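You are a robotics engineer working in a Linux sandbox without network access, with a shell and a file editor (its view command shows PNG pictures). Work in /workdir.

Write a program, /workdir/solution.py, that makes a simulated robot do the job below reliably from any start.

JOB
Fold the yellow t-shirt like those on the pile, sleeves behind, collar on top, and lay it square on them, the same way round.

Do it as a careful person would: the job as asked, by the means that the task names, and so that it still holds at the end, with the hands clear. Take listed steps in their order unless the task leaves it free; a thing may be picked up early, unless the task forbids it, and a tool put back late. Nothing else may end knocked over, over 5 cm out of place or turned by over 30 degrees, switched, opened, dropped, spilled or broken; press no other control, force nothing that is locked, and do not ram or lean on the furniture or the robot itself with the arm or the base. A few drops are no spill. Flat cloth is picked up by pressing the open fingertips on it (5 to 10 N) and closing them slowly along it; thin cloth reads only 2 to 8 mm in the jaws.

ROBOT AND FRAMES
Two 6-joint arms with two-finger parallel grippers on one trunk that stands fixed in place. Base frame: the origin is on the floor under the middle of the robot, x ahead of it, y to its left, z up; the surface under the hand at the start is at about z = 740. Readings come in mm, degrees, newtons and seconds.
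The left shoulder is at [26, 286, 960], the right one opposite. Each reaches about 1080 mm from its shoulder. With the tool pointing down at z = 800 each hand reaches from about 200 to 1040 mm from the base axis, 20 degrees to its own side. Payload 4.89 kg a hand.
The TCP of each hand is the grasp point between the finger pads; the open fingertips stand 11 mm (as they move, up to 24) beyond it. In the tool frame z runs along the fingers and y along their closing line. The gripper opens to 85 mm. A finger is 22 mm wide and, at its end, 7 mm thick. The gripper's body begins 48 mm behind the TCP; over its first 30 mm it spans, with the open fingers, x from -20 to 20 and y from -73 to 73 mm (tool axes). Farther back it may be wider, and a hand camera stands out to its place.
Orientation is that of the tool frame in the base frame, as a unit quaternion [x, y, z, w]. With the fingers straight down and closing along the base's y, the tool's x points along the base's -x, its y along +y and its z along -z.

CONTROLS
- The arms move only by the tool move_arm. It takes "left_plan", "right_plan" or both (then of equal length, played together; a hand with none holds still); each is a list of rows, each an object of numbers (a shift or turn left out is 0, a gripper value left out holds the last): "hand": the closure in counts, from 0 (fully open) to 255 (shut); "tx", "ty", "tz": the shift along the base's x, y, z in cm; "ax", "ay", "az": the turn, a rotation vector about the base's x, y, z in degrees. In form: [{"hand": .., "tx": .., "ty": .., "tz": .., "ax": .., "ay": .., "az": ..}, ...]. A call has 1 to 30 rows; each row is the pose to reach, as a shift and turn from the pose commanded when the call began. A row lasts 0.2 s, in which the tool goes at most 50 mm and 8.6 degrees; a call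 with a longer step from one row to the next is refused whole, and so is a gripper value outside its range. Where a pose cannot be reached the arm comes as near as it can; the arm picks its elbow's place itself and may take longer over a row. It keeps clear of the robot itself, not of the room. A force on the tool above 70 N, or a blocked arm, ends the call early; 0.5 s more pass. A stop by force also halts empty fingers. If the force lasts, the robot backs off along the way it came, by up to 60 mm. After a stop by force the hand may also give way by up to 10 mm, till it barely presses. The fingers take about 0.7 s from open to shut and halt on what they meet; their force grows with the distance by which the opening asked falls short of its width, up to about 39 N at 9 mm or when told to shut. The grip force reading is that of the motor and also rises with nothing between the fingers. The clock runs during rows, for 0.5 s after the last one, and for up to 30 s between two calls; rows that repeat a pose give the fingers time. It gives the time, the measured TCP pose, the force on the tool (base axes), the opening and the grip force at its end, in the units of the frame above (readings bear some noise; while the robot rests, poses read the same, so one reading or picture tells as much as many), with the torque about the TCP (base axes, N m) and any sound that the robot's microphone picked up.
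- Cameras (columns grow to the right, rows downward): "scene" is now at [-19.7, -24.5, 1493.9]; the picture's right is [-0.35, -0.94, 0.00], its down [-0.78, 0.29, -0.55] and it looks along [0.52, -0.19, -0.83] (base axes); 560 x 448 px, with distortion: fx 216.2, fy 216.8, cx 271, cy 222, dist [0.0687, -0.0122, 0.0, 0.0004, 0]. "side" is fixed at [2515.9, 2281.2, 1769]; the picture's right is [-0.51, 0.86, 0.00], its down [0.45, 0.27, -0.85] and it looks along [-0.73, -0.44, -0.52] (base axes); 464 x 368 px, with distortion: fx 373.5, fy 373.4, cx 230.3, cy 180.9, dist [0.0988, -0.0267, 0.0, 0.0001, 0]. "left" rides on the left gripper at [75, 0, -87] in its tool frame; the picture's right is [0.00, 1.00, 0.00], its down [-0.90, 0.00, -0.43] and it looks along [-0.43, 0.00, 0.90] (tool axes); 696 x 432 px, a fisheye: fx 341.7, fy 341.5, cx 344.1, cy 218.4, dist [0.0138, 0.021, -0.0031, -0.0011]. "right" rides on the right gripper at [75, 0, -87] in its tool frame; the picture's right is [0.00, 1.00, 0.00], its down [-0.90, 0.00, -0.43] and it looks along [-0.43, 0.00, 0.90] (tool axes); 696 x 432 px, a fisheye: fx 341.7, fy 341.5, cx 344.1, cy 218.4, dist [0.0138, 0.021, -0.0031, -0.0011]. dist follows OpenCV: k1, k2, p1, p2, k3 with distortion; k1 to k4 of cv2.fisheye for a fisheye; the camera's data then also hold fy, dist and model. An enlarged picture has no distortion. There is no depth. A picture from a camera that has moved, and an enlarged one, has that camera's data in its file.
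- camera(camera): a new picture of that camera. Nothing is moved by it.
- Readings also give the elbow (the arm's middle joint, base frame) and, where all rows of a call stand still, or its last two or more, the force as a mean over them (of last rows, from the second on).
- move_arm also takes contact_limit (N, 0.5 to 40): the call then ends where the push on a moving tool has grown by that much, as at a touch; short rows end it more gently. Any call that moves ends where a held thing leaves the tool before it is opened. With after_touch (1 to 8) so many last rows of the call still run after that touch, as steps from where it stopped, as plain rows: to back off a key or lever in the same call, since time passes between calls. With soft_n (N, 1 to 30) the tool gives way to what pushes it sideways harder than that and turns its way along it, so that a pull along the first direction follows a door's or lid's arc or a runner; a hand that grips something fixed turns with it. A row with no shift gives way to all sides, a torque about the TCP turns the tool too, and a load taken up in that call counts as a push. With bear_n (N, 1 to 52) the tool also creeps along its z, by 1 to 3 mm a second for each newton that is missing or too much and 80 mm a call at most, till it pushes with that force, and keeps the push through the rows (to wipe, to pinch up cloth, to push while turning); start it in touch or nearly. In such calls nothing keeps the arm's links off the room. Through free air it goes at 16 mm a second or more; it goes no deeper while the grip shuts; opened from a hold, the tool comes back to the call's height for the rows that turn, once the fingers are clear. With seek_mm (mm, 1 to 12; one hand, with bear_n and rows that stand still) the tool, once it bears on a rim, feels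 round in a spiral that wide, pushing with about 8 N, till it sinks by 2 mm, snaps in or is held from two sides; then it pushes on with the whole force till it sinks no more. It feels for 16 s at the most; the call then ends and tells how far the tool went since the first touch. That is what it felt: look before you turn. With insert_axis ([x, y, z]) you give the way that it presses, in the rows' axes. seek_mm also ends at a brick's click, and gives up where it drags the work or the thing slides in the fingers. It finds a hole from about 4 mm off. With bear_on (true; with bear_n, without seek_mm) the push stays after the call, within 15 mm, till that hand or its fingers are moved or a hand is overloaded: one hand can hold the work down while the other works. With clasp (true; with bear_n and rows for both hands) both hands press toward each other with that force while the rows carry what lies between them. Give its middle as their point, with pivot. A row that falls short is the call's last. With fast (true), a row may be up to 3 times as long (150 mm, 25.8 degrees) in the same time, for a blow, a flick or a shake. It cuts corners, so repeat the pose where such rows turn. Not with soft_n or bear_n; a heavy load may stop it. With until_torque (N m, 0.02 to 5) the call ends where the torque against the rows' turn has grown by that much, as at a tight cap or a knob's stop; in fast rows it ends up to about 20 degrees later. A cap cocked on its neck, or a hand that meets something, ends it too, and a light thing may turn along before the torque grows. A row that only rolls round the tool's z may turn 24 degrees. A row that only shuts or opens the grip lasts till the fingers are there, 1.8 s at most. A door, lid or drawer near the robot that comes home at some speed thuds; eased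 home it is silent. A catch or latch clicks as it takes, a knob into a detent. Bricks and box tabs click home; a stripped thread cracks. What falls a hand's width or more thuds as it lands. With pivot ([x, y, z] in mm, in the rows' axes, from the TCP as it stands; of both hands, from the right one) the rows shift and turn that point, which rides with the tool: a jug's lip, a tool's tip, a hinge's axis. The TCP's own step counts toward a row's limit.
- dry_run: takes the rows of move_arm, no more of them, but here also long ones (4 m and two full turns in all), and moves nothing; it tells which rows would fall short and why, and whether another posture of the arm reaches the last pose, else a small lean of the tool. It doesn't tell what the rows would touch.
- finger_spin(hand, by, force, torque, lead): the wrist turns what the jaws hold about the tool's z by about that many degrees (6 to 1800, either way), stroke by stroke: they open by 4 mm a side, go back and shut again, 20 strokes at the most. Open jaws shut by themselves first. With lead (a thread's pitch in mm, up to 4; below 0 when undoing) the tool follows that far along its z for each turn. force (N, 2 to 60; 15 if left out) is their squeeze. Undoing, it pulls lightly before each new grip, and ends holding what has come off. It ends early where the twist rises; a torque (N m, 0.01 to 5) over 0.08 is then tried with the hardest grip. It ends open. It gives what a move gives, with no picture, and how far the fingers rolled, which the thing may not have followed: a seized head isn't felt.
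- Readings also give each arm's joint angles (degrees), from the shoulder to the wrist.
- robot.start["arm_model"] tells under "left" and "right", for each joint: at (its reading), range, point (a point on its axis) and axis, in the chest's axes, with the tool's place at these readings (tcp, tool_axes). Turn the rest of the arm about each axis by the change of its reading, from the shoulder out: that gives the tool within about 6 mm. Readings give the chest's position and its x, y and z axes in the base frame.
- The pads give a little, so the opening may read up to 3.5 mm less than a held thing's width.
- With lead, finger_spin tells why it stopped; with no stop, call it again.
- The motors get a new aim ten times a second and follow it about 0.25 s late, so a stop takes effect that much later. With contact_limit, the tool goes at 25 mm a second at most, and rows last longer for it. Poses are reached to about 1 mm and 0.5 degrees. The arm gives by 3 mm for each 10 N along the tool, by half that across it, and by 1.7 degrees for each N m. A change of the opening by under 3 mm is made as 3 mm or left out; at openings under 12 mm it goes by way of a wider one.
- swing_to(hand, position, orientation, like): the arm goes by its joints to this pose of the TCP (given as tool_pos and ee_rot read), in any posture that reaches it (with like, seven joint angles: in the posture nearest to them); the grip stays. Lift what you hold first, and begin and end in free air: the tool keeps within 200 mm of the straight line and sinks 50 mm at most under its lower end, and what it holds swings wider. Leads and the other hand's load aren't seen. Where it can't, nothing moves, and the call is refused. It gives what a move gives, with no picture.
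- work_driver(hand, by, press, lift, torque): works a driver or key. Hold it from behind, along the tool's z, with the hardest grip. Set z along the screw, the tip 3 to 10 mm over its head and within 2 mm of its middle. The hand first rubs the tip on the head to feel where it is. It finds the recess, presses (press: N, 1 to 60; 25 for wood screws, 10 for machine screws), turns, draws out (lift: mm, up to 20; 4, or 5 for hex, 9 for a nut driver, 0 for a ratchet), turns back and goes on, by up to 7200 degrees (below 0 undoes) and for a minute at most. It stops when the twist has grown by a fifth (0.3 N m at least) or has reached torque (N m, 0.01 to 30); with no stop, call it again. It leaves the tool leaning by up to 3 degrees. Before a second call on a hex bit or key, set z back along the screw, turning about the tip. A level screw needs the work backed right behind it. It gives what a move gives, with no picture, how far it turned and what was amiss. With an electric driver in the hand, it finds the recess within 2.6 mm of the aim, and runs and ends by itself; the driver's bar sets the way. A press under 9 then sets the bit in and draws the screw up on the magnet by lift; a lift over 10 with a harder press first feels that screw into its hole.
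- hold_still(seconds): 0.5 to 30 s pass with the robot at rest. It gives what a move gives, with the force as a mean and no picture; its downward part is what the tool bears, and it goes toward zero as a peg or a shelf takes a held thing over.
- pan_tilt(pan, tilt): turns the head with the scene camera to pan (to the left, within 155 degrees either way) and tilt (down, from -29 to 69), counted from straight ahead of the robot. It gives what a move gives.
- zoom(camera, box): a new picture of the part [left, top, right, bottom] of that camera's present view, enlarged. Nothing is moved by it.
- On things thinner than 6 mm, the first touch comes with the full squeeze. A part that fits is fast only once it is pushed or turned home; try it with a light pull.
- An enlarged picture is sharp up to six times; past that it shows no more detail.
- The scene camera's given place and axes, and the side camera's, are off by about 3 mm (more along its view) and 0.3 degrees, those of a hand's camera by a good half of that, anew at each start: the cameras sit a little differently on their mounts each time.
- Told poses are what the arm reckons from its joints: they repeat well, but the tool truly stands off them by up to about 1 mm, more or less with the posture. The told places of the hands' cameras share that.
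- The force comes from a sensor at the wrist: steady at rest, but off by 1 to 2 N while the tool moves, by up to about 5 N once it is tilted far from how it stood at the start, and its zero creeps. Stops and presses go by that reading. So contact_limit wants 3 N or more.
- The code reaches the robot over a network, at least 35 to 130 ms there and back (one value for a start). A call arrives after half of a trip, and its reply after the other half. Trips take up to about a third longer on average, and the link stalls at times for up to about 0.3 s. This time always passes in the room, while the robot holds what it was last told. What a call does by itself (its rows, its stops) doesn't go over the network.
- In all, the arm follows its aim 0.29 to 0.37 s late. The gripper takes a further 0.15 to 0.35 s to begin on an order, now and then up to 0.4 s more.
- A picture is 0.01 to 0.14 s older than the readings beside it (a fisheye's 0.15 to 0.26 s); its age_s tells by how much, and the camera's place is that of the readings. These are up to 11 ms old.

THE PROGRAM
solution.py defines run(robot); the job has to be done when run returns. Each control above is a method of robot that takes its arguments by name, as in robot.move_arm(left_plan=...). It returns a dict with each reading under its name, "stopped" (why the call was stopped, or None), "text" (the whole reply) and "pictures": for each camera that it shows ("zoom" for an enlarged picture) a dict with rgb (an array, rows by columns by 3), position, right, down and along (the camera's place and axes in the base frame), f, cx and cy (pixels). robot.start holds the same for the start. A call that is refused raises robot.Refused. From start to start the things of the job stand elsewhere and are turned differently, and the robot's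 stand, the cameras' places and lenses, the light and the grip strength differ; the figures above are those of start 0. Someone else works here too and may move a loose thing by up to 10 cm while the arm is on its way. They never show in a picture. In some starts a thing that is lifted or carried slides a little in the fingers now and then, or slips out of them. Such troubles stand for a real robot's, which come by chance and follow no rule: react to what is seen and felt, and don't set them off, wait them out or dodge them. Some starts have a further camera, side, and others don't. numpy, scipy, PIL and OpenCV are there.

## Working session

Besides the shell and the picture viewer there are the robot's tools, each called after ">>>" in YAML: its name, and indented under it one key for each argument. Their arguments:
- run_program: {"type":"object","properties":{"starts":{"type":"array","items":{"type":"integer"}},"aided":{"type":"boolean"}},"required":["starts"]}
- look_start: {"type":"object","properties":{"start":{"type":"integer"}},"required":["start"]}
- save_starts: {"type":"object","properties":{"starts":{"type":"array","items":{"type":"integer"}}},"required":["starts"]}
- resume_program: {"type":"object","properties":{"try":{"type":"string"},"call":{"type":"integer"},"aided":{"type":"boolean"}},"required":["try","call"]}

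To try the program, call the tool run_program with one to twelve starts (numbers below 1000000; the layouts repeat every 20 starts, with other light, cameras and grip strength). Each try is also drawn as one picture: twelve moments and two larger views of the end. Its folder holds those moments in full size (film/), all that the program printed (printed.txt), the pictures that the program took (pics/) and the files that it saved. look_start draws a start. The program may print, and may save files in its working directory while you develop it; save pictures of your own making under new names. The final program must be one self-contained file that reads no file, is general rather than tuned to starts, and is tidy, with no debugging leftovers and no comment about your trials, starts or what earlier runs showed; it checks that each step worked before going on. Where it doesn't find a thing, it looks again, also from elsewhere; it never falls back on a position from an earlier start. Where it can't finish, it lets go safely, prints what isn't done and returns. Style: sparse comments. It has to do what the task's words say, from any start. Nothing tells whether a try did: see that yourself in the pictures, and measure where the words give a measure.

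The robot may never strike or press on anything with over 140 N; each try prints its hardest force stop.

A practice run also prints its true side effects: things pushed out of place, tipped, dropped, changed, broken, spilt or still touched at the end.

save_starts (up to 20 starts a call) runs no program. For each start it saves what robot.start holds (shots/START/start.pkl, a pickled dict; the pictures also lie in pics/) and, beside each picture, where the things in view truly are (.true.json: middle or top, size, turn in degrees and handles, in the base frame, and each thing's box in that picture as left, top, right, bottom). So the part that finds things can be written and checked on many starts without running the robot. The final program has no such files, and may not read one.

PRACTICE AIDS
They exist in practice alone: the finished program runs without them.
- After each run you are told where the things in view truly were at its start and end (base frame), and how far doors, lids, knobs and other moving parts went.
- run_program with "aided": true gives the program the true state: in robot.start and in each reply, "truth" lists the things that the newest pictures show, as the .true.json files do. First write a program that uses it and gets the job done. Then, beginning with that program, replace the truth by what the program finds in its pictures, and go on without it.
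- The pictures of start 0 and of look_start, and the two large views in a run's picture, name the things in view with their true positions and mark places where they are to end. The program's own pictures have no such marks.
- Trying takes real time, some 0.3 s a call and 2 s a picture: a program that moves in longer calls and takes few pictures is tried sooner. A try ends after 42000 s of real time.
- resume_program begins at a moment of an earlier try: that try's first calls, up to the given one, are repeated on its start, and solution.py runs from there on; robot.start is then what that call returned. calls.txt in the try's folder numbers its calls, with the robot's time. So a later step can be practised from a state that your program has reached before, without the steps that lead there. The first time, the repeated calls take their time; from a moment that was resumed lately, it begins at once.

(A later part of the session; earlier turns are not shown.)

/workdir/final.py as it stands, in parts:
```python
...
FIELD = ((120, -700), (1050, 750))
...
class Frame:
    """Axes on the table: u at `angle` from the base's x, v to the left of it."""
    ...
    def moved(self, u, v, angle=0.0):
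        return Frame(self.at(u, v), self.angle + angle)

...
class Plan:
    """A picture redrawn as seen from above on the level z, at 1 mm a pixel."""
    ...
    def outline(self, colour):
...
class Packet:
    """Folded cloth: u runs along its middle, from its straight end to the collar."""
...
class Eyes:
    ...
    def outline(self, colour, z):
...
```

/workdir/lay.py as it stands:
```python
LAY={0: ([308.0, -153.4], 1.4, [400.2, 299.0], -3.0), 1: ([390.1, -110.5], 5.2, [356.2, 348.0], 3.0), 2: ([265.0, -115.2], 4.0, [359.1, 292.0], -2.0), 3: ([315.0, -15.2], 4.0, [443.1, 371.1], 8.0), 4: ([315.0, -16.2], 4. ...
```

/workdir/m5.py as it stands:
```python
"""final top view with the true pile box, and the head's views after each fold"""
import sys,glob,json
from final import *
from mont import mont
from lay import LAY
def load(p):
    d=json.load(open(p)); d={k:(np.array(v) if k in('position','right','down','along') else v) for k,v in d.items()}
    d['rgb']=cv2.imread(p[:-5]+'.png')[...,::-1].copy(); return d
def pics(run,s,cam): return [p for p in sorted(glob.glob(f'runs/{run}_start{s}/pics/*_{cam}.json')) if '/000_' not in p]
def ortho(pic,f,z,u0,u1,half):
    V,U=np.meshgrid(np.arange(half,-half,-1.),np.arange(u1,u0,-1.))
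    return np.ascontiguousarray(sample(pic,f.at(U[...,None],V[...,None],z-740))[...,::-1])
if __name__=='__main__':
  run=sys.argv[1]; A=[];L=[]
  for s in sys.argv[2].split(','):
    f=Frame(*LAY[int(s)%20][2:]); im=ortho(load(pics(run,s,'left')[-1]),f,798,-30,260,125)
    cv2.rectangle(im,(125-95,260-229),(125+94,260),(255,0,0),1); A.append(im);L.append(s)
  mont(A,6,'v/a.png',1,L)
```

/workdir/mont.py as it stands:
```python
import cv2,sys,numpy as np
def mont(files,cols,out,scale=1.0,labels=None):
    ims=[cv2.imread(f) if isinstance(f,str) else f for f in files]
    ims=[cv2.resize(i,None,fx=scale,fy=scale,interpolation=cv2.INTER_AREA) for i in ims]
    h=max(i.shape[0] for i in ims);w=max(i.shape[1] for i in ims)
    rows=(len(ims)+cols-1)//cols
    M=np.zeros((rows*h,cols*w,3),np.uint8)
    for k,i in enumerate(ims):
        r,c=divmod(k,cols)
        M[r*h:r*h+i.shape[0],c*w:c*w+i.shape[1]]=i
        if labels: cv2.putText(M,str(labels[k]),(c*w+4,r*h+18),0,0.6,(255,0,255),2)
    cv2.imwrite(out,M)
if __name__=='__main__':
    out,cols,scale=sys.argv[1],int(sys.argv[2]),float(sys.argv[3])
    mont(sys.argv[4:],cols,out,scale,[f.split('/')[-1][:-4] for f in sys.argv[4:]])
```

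>>> run_program:
  starts: [96616,96636,96656,96676,96609,96613,96605,96601]
  aided: true

```text
start 96616: the program ran to its end; ended at 208 s after 167 calls; force stops 0; side effects: none; picture: runs/084_start96616/film.png
truly, at the start (base frame, mm): yellow t-shirt middle [645.0, -53.0, 742.0], its own corners (two of the hem, then the upper outer ends) [[876.0, 114.0, 742.0], [877.0, -219.0, 742.0], [531.0, -306.0, 743.0], [530.0, 199.0, 743.0]], the middle of its top edge [442.0, -53.0, 742.0], 100% lying open; folded t-shirt middle [659.0, 362.0, 771.0], turned -94.0 degrees; jam jar middle [693.0, -409.0, 773.0], turned -90.0 degrees; folded t-shirt middle [669.0, 361.0, 750.0], turned -97.0 degrees; jam jar middle [614.0, -452.0, 773.0], turned -90.0 degrees; jar clip middle [538.0, -414.0, 760.0], turned -84.0 degrees; jam jar middle [693.0, -495.0, 773.0], turned -90.0 degrees; jam jar middle [614.0, -538.0, 773.0], turned -90.0 degrees; jar clip middle [538.0, -510.0, 760.0], turned -94.0 degrees; jar clip middle [459.0, -462.0, 760.0], turned -97.0 degrees; jam jar middle [693.0, -581.0, 773.0], turned -90.0 degrees
truly, at the end (base frame, mm): yellow t-shirt middle [647.0, 369.0, 793.0], its own corners (two of the hem, then the upper outer ends) [[745.0, 388.0, 787.0], [745.0, 324.0, 789.0], [704.0, 425.0, 795.0], [676.0, 303.0, 792.0]], the middle of its top edge [763.0, 375.0, 783.0], 26% lying open; folded t-shirt middle [659.0, 362.0, 771.0], turned -94.0 degrees; jam jar middle [693.0, -409.0, 773.0], turned -90.0 degrees; jam jar middle [614.0, -452.0, 773.0], turned -90.0 degrees; jar clip middle [538.0, -414.0, 760.0], turned -84.0 degrees; folded t-shirt middle [669.0, 361.0, 750.0], turned -97.0 degrees; jam jar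 middle [693.0, -495.0, 773.0], turned -90.0 degrees; jar clip middle [538.0, -510.0, 760.0], turned -94.0 degrees; jar clip middle [459.0, -462.0, 760.0], turned -97.0 degrees; jam jar middle [614.0, -538.0, 773.0], turned -90.0 degrees; jam jar middle [693.0, -581.0, 773.0], turned -90.0 degrees; jar clip middle [459.0, -558.0, 760.0], turned -87.0 degrees; jar clip middle [538.0, -606.0, 760.0], turned -81.0 degrees; washing basket middle [940.0, 365.0, 777.0], turned -88.0 degrees
jaws [(3.6, 36), (3.6, 36)]
jaws [(3.6, 36), (3.6, 36)]
corner 4 0 10 [428. -63. 740.] -0.4 454
jaws [(4.1, 11), (3.6, 6)]
corner 7 7 10 [415. -64. 740.] 1.5 234
jaws [(7.6, 21), (6.4, 22)]
The shirt measures 230 x 173 mm, the pile 218 x 176 mm; edges within 10 mm, turned by 1 degrees.

start 96636: the program ran to its end; ended at 194 s after 163 calls; force stops 0; side effects: none; picture: runs/084_start96636/film.png
truly, at the start (base frame, mm): yellow t-shirt middle [645.0, -53.0, 742.0], its own corners (two of the hem, then the upper outer ends) [[876.0, 114.0, 742.0], [877.0, -219.0, 742.0], [531.0, -306.0, 743.0], [530.0, 199.0, 743.0]], the middle of its top edge [442.0, -53.0, 742.0], 100% lying open; jam jar middle [693.0, -409.0, 773.0], turned -90.0 degrees; jam jar middle [614.0, -452.0, 773.0], turned -90.0 degrees; jar clip middle [538.0, -414.0, 760.0], turned -84.0 degrees; jam jar middle [693.0, -495.0, 773.0], turned -90.0 degrees; folded t-shirt middle [659.0, 362.0, 771.0], turned -94.0 degrees; folded t-shirt middle [669.0, 361.0, 750.0], turned -97.0 degrees; jam jar middle [614.0, -538.0, 773.0], turned -90.0 degrees; jar clip middle [538.0, -510.0, 760.0], turned -94.0 degrees; jar clip middle [459.0, -462.0, 760.0], turned -97.0 degrees; jam jar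 middle [693.0, -581.0, 773.0], turned -90.0 degrees
truly, at the end (base frame, mm): yellow t-shirt middle [656.0, 364.0, 793.0], its own corners (two of the hem, then the upper outer ends) [[753.0, 399.0, 788.0], [743.0, 326.0, 786.0], [714.0, 414.0, 799.0], [692.0, 310.0, 791.0]], the middle of its top edge [776.0, 355.0, 781.0], 28% lying open; folded t-shirt middle [659.0, 362.0, 771.0], turned -94.0 degrees; jam jar middle [693.0, -409.0, 773.0], turned -90.0 degrees; jam jar middle [614.0, -452.0, 773.0], turned -90.0 degrees; jar clip middle [538.0, -414.0, 760.0], turned -84.0 degrees; folded t-shirt middle [669.0, 361.0, 750.0], turned -97.0 degrees; jam jar middle [693.0, -495.0, 773.0], turned -90.0 degrees; jar clip middle [538.0, -510.0, 760.0], turned -94.0 degrees; jar clip middle [459.0, -462.0, 760.0], turned -97.0 degrees; jam jar middle [614.0, -538.0, 773.0], turned -90.0 degrees; jam jar middle [693.0, -581.0, 773.0], turned -90.0 degrees; jar clip middle [459.0, -558.0, 760.0], turned -87.0 degrees; jar clip middle [538.0, -606.0, 760.0], turned -81.0 degrees; washing basket middle [940.0, 365.0, 777.0], turned -88.0 degrees
jaws [(2.8, 9), (4.1, 11)]
jaws [(2.4, 9), (3.6, 43)]
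corner 4 0 10 [437. -65. 740.] 0.3 454
jaws [(4.8, 11), (4.1, 42)]
corner 7 7 10 [428. -62. 740.] 0.2 233
jaws [(6.4, 23), (6.0, 32)]
The shirt measures 228 x 178 mm, the pile 219 x 177 mm; edges within 10 mm, turned by -1 degrees.

start 96656: the program ran to its end; ended at 183 s after 159 calls; force stops 0; side effects: none; picture: runs/084_start96656/film.png
truly, at the start (base frame, mm): yellow t-shirt middle [645.0, -53.0, 742.0], its own corners (two of the hem, then the upper outer ends) [[876.0, 114.0, 742.0], [877.0, -219.0, 742.0], [531.0, -305.0, 743.0], [530.0, 199.0, 743.0]], the middle of its top edge [442.0, -53.0, 742.0], 100% lying open; folded t-shirt middle [659.0, 363.0, 771.0], turned -94.0 degrees; jam jar middle [693.0, -409.0, 773.0], turned -90.0 degrees; folded t-shirt middle [669.0, 362.0, 750.0], turned -97.0 degrees; jam jar middle [614.0, -452.0, 773.0], turned -90.0 degrees; jam jar middle [693.0, -495.0, 773.0], turned -90.0 degrees; jar clip middle [538.0, -413.0, 760.0], turned -84.0 degrees; jam jar middle [614.0, -538.0, 773.0], turned -90.0 degrees; jar clip middle [538.0, -510.0, 760.0], turned -94.0 degrees; jam jar middle [693.0, -581.0, 773.0], turned -90.0 degrees; jar clip middle [459.0, -462.0, 760.0], turned -97.0 degrees; washing basket middle [940.0, 365.0, 777.0], turned -88.0 degrees; jar clip middle [538.0, -606.0, 760.0], turned -81.0 degrees; jar clip middle [459.0, -558.0, 760.0], turned -87.0 degrees
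truly, at the end (base frame, mm): yellow t-shirt middle [650.0, 364.0, 793.0], its own corners (two of the hem, then the upper outer ends) [[748.0, 395.0, 785.0], [736.0, 319.0, 785.0], [702.0, 420.0, 802.0], [694.0, 306.0, 793.0]], the middle of its top edge [769.0, 356.0, 783.0], 26% lying open; folded t-shirt middle [659.0, 363.0, 771.0], turned -94.0 degrees; jam jar middle [693.0, -409.0, 773.0], turned -90.0 degrees; jam jar middle [614.0, -452.0, 773.0], turned -90.0 degrees; jar clip middle [538.0, -413.0, 760.0], turned -84.0 degrees; folded t-shirt middle [669.0, 362.0, 750.0], turned -97.0 degrees; jam jar middle [693.0, -495.0, 773.0], turned -90.0 degrees; jar clip middle [538.0, -510.0, 760.0], turned -94.0 degrees; jar clip middle [459.0, -462.0, 760.0], turned -97.0 degrees; jam jar middle [614.0, -538.0, 773.0], turned -90.0 degrees; jam jar middle [693.0, -581.0, 773.0], turned -90.0 degrees; jar clip middle [459.0, -558.0, 760.0], turned -87.0 degrees; jar clip middle [538.0, -606.0, 760.0], turned -81.0 degrees; washing basket middle [940.0, 365.0, 777.0], turned -88.0 degrees
jaws [(4.0, 14), (4.3, 12)]
jaws [(4.3, 13), (4.0, 11)]
corner 4 0 10 [431. -60. 740.] -0.4 454
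jaws [(5.3, 10), (4.7, 40)]
corner 7 7 10 [413. -54. 740.] -3.3 233
jaws [(6.5, 19), (6.8, 14)]
The shirt measures 232 x 172 mm, the pile 218 x 177 mm; edges within 9 mm, turned by -1 degrees.

start 96676: the program ran to its end; ended at 191 s after 159 calls; force stops 0; side effects: none; picture: runs/084_start96676/film.png
truly, at the start (base frame, mm): yellow t-shirt middle [645.0, -53.0, 742.0], its own corners (two of the hem, then the upper outer ends) [[876.0, 114.0, 742.0], [877.0, -219.0, 742.0], [531.0, -306.0, 743.0], [530.0, 199.0, 743.0]], the middle of its top edge [442.0, -53.0, 742.0], 100% lying open; jar clip middle [538.0, -414.0, 760.0], turned -84.0 degrees; jam jar middle [614.0, -452.0, 773.0], turned -90.0 degrees; folded t-shirt middle [659.0, 362.0, 771.0], turned -94.0 degrees; jam jar middle [693.0, -409.0, 773.0], turned -90.0 degrees; jar clip middle [459.0, -462.0, 760.0], turned -97.0 degrees; folded t-shirt middle [669.0, 361.0, 750.0], turned -97.0 degrees; jar clip middle [538.0, -510.0, 760.0], turned -94.0 degrees; jam jar middle [693.0, -495.0, 773.0], turned -90.0 degrees; jam jar middle [614.0, -538.0, 773.0], turned -90.0 degrees; jar clip middle [459.0, -558.0, 760.0], turned -87.0 degrees; jar clip middle [538.0, -606.0, 760.0], turned -81.0 degrees; jam jar middle [693.0, -581.0, 773.0], turned -90.0 degrees
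truly, at the end (base frame, mm): yellow t-shirt middle [645.0, 364.0, 794.0], its own corners (two of the hem, then the upper outer ends) [[741.0, 405.0, 787.0], [746.0, 309.0, 787.0], [705.0, 411.0, 802.0], [674.0, 302.0, 798.0]], the middle of its top edge [762.0, 358.0, 783.0], 28% lying open; folded t-shirt middle [659.0, 362.0, 771.0], turned -94.0 degrees; jam jar middle [693.0, -409.0, 773.0], turned -90.0 degrees; jam jar middle [614.0, -452.0, 773.0], turned -90.0 degrees; jar clip middle [538.0, -414.0, 760.0], turned -84.0 degrees; folded t-shirt middle [669.0, 361.0, 750.0], turned -97.0 degrees; jam jar middle [693.0, -495.0, 773.0], turned -90.0 degrees; jar clip middle [538.0, -510.0, 760.0], turned -94.0 degrees; jar clip middle [459.0, -462.0, 760.0], turned -97.0 degrees; jam jar middle [614.0, -538.0, 773.0], turned -90.0 degrees; jam jar middle [693.0, -581.0, 773.0], turned -90.0 degrees; jar clip middle [459.0, -558.0, 760.0], turned -87.0 degrees; jar clip middle [538.0, -606.0, 760.0], turned -81.0 degrees; washing basket middle [940.0, 365.0, 777.0], turned -88.0 degrees
jaws [(3.6, 8), (3.9, 11)]
jaws [(3.6, 29), (3.6, 29)]
corner 4 0 10 [431. -56. 740.] -1.2 455
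jaws [(4.5, 18), (4.8, 28)]
corner 7 7 10 [414. -49. 740.] -1.8 238
jaws [(8.1, 24), (7.2, 24)]
The shirt measures 229 x 182 mm, the pile 218 x 177 mm; edges within 10 mm, turned by 2 degrees.

start 96609: the program ran to its end; ended at 192 s after 161 calls; force stops 0; side effects: none; picture: runs/084_start96609/film.png
truly, at the start (base frame, mm): yellow t-shirt middle [634.0, 0.0, 742.0], its own corners (two of the hem, then the upper outer ends) [[853.0, 182.0, 742.0], [877.0, -150.0, 742.0], [537.0, -260.0, 743.0], [502.0, 243.0, 743.0]], the middle of its top edge [432.0, -15.0, 742.0], 100% lying open; jam jar middle [693.0, -409.0, 773.0], turned -90.0 degrees; jar clip middle [538.0, -414.0, 760.0], turned -84.0 degrees; jam jar middle [614.0, -452.0, 773.0], turned -90.0 degrees; jam jar middle [693.0, -495.0, 773.0], turned -90.0 degrees; jar clip middle [459.0, -462.0, 760.0], turned -97.0 degrees; folded t-shirt middle [623.0, 394.0, 771.0], turned -88.0 degrees; jar clip middle [538.0, -510.0, 760.0], turned -94.0 degrees; jam jar middle [614.0, -538.0, 773.0], turned -90.0 degrees; folded t-shirt middle [634.0, 399.0, 750.0], turned -90.0 degrees; jam jar middle [693.0, -581.0, 773.0], turned -90.0 degrees; jar clip middle [459.0, -558.0, 760.0], turned -87.0 degrees; jar clip middle [538.0, -606.0, 760.0], turned -81.0 degrees
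truly, at the end (base frame, mm): yellow t-shirt middle [609.0, 396.0, 793.0], its own corners (two of the hem, then the upper outer ends) [[707.0, 423.0, 788.0], [708.0, 384.0, 792.0], [653.0, 460.0, 796.0], [644.0, 336.0, 793.0]], the middle of its top edge [725.0, 410.0, 783.0], 26% lying open; folded t-shirt middle [623.0, 394.0, 771.0], turned -88.0 degrees; jam jar middle [693.0, -409.0, 773.0], turned -90.0 degrees; jam jar middle [614.0, -452.0, 773.0], turned -90.0 degrees; jar clip middle [538.0, -414.0, 760.0], turned -84.0 degrees; folded t-shirt middle [634.0, 399.0, 750.0], turned -90.0 degrees; jam jar middle [693.0, -495.0, 773.0], turned -90.0 degrees; jar clip middle [538.0, -510.0, 760.0], turned -94.0 degrees; jar clip middle [459.0, -462.0, 760.0], turned -97.0 degrees; jam jar middle [614.0, -538.0, 773.0], turned -90.0 degrees; jam jar middle [693.0, -581.0, 773.0], turned -90.0 degrees; jar clip middle [459.0, -558.0, 760.0], turned -87.0 degrees; jar clip middle [538.0, -606.0, 760.0], turned -81.0 degrees; washing basket middle [940.0, 365.0, 777.0], turned -88.0 degrees
jaws [(3.1, 44), (4.8, 7)]
jaws [(4.4, 9), (4.1, 8)]
corner 4 0 20 [421. -23. 740.] 4.3 453
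jaws [(5.1, 7), (4.4, 11)]
corner 7 7 10 [405. -30. 740.] 8.0 233
jaws [(6.8, 36), (7.1, 19)]
The shirt measures 227 x 173 mm, the pile 218 x 177 mm; edges within 6 mm, turned by 1 degrees.

start 96613: the program ran to its end; ended at 186 s after 170 calls; force stops 0; side effects: none; picture: runs/084_start96613/film.png
truly, at the start (base frame, mm): yellow t-shirt middle [589.0, -148.0, 742.0], its own corners (two of the hem, then the upper outer ends) [[804.0, 40.0, 742.0], [835.0, -292.0, 742.0], [498.0, -409.0, 743.0], [451.0, 93.0, 743.0]], the middle of its top edge [387.0, -166.0, 742.0], 100% lying open; folded t-shirt middle [499.0, 282.0, 771.0], turned -88.0 degrees; folded t-shirt middle [510.0, 287.0, 750.0], turned -90.0 degrees; washing basket middle [840.0, 265.0, 777.0], turned -88.0 degrees; jam jar middle [593.0, -509.0, 773.0], turned -90.0 degrees; jar clip middle [438.0, -514.0, 760.0], turned -84.0 degrees; jam jar middle [514.0, -552.0, 773.0], turned -90.0 degrees; jam jar middle [593.0, -595.0, 773.0], turned -90.0 degrees; jar clip middle [359.0, -562.0, 760.0], turned -97.0 degrees; jar clip middle [438.0, -610.0, 760.0], turned -94.0 degrees; jam jar middle [514.0, -638.0, 773.0], turned -90.0 degrees
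truly, at the end (base frame, mm): yellow t-shirt middle [480.0, 284.0, 794.0], its own corners (two of the hem, then the upper outer ends) [[564.0, 299.0, 788.0], [572.0, 258.0, 792.0], [520.0, 344.0, 792.0], [533.0, 231.0, 805.0]], the middle of its top edge [597.0, 298.0, 783.0], 27% lying open; folded t-shirt middle [499.0, 282.0, 771.0], turned -88.0 degrees; folded t-shirt middle [510.0, 287.0, 750.0], turned -90.0 degrees; jam jar middle [593.0, -509.0, 773.0], turned -90.0 degrees; jam jar middle [514.0, -552.0, 773.0], turned -90.0 degrees; jar clip middle [438.0, -514.0, 760.0], turned -84.0 degrees; washing basket middle [840.0, 265.0, 777.0], turned -88.0 degrees; jam jar middle [593.0, -595.0, 773.0], turned -90.0 degrees; jam jar middle [514.0, -638.0, 773.0], turned -90.0 degrees; jar clip middle [438.0, -610.0, 760.0], turned -94.0 degrees; jar clip middle [359.0, -562.0, 760.0], turned -97.0 degrees; jam jar middle [593.0, -681.0, 773.0], turned -90.0 degrees
jaws [(4.3, 9), (4.1, 9)]
jaws [(4.1, 9), (3.5, 6)]
corner 4 0 20 [376. -58. 740.] 5.9 446
jaws [(4.3, 7), (4.3, 34)]
corner 7 7 10 [354. -55. 740.] 1.5 234
jaws [(8.1, 17), (7.3, 15)]
The shirt measures 230 x 175 mm, the pile 218 x 177 mm; edges within 12 mm, turned by 2 degrees.

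start 96605: the program ran to its end; ended at 200 s after 170 calls; force stops 0; side effects: none; picture: runs/084_start96605/film.png
truly, at the start (base frame, mm): yellow t-shirt middle [540.0, 2.0, 742.0], its own corners (two of the hem, then the upper outer ends) [[758.0, 185.0, 742.0], [783.0, -147.0, 742.0], [444.0, -258.0, 743.0], [406.0, 245.0, 743.0]], the middle of its top edge [338.0, -14.0, 742.0], 100% lying open; jam jar middle [593.0, -359.0, 773.0], turned -90.0 degrees; jam jar middle [514.0, -402.0, 773.0], turned -90.0 degrees; folded t-shirt middle [546.0, 440.0, 771.0], turned -88.0 degrees; jar clip middle [438.0, -364.0, 760.0], turned -84.0 degrees; jam jar middle [593.0, -445.0, 773.0], turned -90.0 degrees; folded t-shirt middle [556.0, 444.0, 750.0], turned -91.0 degrees; jam jar middle [514.0, -488.0, 773.0], turned -90.0 degrees; jar clip middle [438.0, -460.0, 760.0], turned -94.0 degrees; washing basket middle [840.0, 415.0, 777.0], turned -88.0 degrees; jar clip middle [359.0, -412.0, 760.0], turned -97.0 degrees; jam jar middle [593.0, -531.0, 773.0], turned -90.0 degrees
truly, at the end (base frame, mm): yellow t-shirt middle [535.0, 443.0, 793.0], its own corners (two of the hem, then the upper outer ends) [[630.0, 469.0, 786.0], [619.0, 408.0, 785.0], [598.0, 487.0, 800.0], [583.0, 385.0, 799.0]], the middle of its top edge [653.0, 448.0, 783.0], 27% lying open; jam jar middle [593.0, -359.0, 773.0], turned -90.0 degrees; jam jar middle [514.0, -402.0, 773.0], turned -90.0 degrees; jam jar middle [593.0, -445.0, 773.0], turned -90.0 degrees; folded t-shirt middle [546.0, 440.0, 771.0], turned -88.0 degrees; folded t-shirt middle [556.0, 444.0, 750.0], turned -91.0 degrees; jam jar middle [514.0, -488.0, 773.0], turned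 -90.0 degrees; jar clip middle [438.0, -364.0, 760.0], turned -84.0 degrees; jam jar middle [593.0, -531.0, 773.0], turned -90.0 degrees; jar clip middle [438.0, -460.0, 760.0], turned -94.0 degrees; jar clip middle [359.0, -412.0, 760.0], turned -97.0 degrees; washing basket middle [840.0, 415.0, 777.0], turned -88.0 degrees; jar clip middle [438.0, -556.0, 760.0], turned -81.0 degrees; jar clip middle [359.0, -508.0, 760.0], turned -87.0 degrees
jaws [(3.3, 9), (3.6, 9)]
jaws [(3.9, 10), (4.8, 5)]
corner 4 0 20 [265. -73. 740.] 10.7 444
jaws [(6.9, 5), (2.7, 7)]
corner 7 7 10 [243. -75. 740.] 12.8 228
jaws [(7.2, 14), (7.2, 21)]
The shirt measures 230 x 170 mm, the pile 217 x 176 mm; edges within 9 mm, turned by -1 degrees.

start 96601: the program ran to its end; ended at 191 s after 170 calls; force stops 0; side effects: none; picture: runs/084_start96601/film.png
truly, at the start (base frame, mm): yellow t-shirt middle [609.0, -91.0, 742.0], its own corners (two of the hem, then the upper outer ends) [[825.0, 96.0, 742.0], [854.0, -236.0, 742.0], [517.0, -352.0, 743.0], [472.0, 151.0, 743.0]], the middle of its top edge [407.0, -109.0, 742.0], 100% lying open; jam jar middle [643.0, -459.0, 773.0], turned -90.0 degrees; jar clip middle [488.0, -464.0, 760.0], turned -84.0 degrees; jam jar middle [564.0, -502.0, 773.0], turned -90.0 degrees; folded t-shirt middle [470.0, 354.0, 771.0], turned -87.0 degrees; jam jar middle [643.0, -545.0, 773.0], turned -90.0 degrees; folded t-shirt middle [481.0, 359.0, 750.0], turned -90.0 degrees; jar clip middle [409.0, -512.0, 760.0], turned -97.0 degrees; jar clip middle [488.0, -560.0, 760.0], turned -94.0 degrees; jam jar middle [564.0, -588.0, 773.0], turned -90.0 degrees; washing basket middle [890.0, 315.0, 777.0], turned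 -88.0 degrees; jam jar middle [643.0, -631.0, 773.0], turned -90.0 degrees; jar clip middle [409.0, -608.0, 760.0], turned -87.0 degrees
truly, at the end (base frame, mm): yellow t-shirt middle [456.0, 352.0, 794.0], its own corners (two of the hem, then the upper outer ends) [[532.0, 379.0, 786.0], [541.0, 318.0, 785.0], [489.0, 409.0, 795.0], [516.0, 305.0, 803.0]], the middle of its top edge [571.0, 360.0, 783.0], 28% lying open; jam jar middle [643.0, -459.0, 773.0], turned -90.0 degrees; folded t-shirt middle [470.0, 354.0, 771.0], turned -87.0 degrees; folded t-shirt middle [481.0, 359.0, 750.0], turned -90.0 degrees; jam jar middle [564.0, -502.0, 773.0], turned -90.0 degrees; jar clip middle [488.0, -464.0, 760.0], turned -84.0 degrees; jam jar middle [643.0, -545.0, 773.0], turned -90.0 degrees; jam jar middle [564.0, -588.0, 773.0], turned -90.0 degrees; jar clip middle [488.0, -560.0, 760.0], turned -94.0 degrees; jar clip middle [409.0, -512.0, 760.0], turned -97.0 degrees; washing basket middle [890.0, 315.0, 777.0], turned -88.0 degrees; jam jar middle [643.0, -631.0, 773.0], turned -90.0 degrees; jar clip middle [409.0, -608.0, 760.0], turned -87.0 degrees; jar clip middle [488.0, -656.0, 760.0], turned -81.0 degrees
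jaws [(3.5, 11), (4.5, 4)]
jaws [(2.8, 5), (3.8, 10)]
corner 4 0 20 [384. -13. 740.] 1.6 447
jaws [(3.8, 8), (4.9, 37)]
corner 7 7 10 [367. -11. 740.] -0.9 236
jaws [(6.6, 30), (7.3, 32)]
The shirt measures 228 x 176 mm, the pile 217 x 177 mm; edges within 8 mm, turned by 0 degrees.
```

```bash
cd /workdir; cp final.py solution.py; cp final.py final_085.py; md5sum solution.py; python3 m5.py 084 96616,96636,96656,96676,96609,96613,96605,96601
```

```text
a925276f81f0c5fd96f1309f697c9334  solution.py
```

View /workdir/v/a.png

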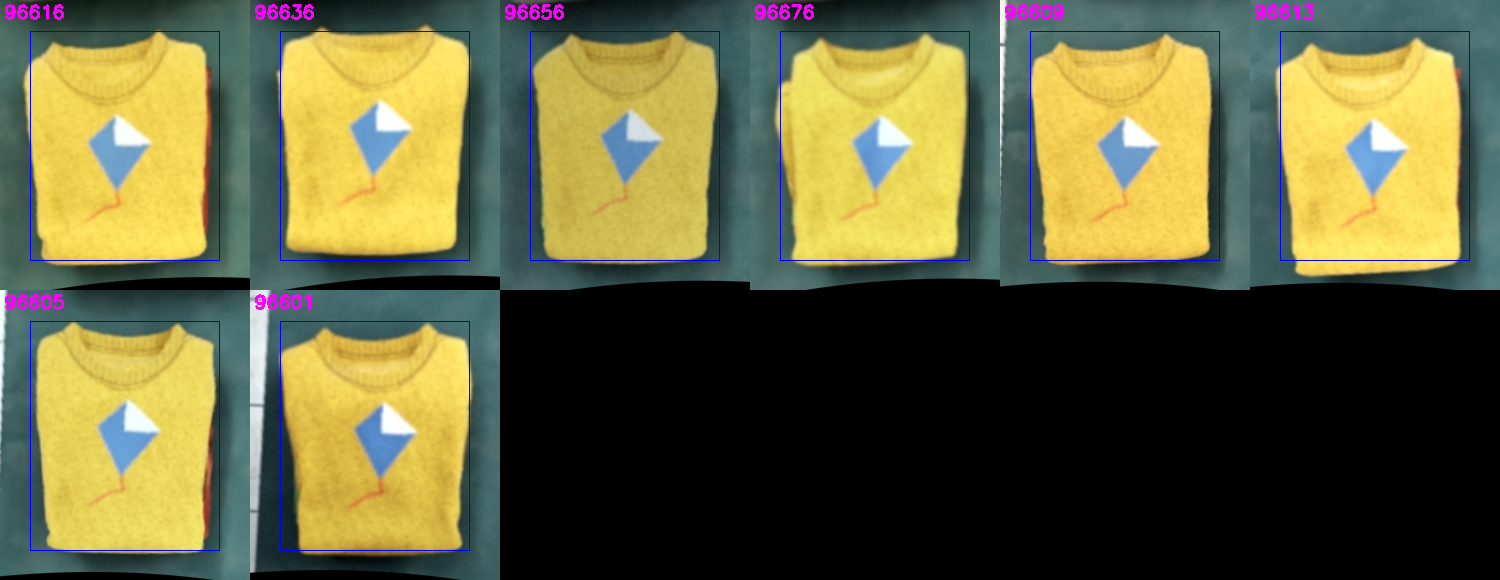

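```bash
cd /workdir && python3 m14.py 084; python3 - <<'E'
from m5 import *
rows=[]
for run,s in [('084',x) for x in('96616','96636','96656','96676')]+[('082','816'),('084','96609')]:
    ok=[]
    for z in map(load,pics(run,s,'zoom')):
        try: o=Plan(z,746,*FIELD).outline('yellow'); ok.append((z,o,cv2.contourArea(o.astype('f4')),np.ptp(o,axis=0)))
        except Unclear: pass
    z,o,_,_=[x for x in ok if x[3][0]>400 and x[3][1]<260][-1]
    pk=Packet(o,180+LAY[int(s)%20][1]); g=pk.frame.moved(pk.length,0,180)
    a=ortho(z,g,745,-15,475,125)
    z,o,_,_=[x for x in ok if x[3][0]<300 and x[2]>30000][-1]
    b=ortho(z,g,752,-35,255,125)
    e=ortho(load(pics(run,s,'left')[-1]),Frame(*LAY[int(s)%20][2:]),798,-30,260,125)
    col=np.vstack([a,b,e]); cv2.putText(col,s,(4,18),0,0.6,(255,0,255),2); rows.append(col)
cv2.imwrite('v/b.png',np.hstack(rows))
E
```

```text
96601 0|0, 96605 0|0, 96609 0|0, 96613 0|0, 96616 0|0, 96636 0|0, 96656 0|0, 96676 13|0
```

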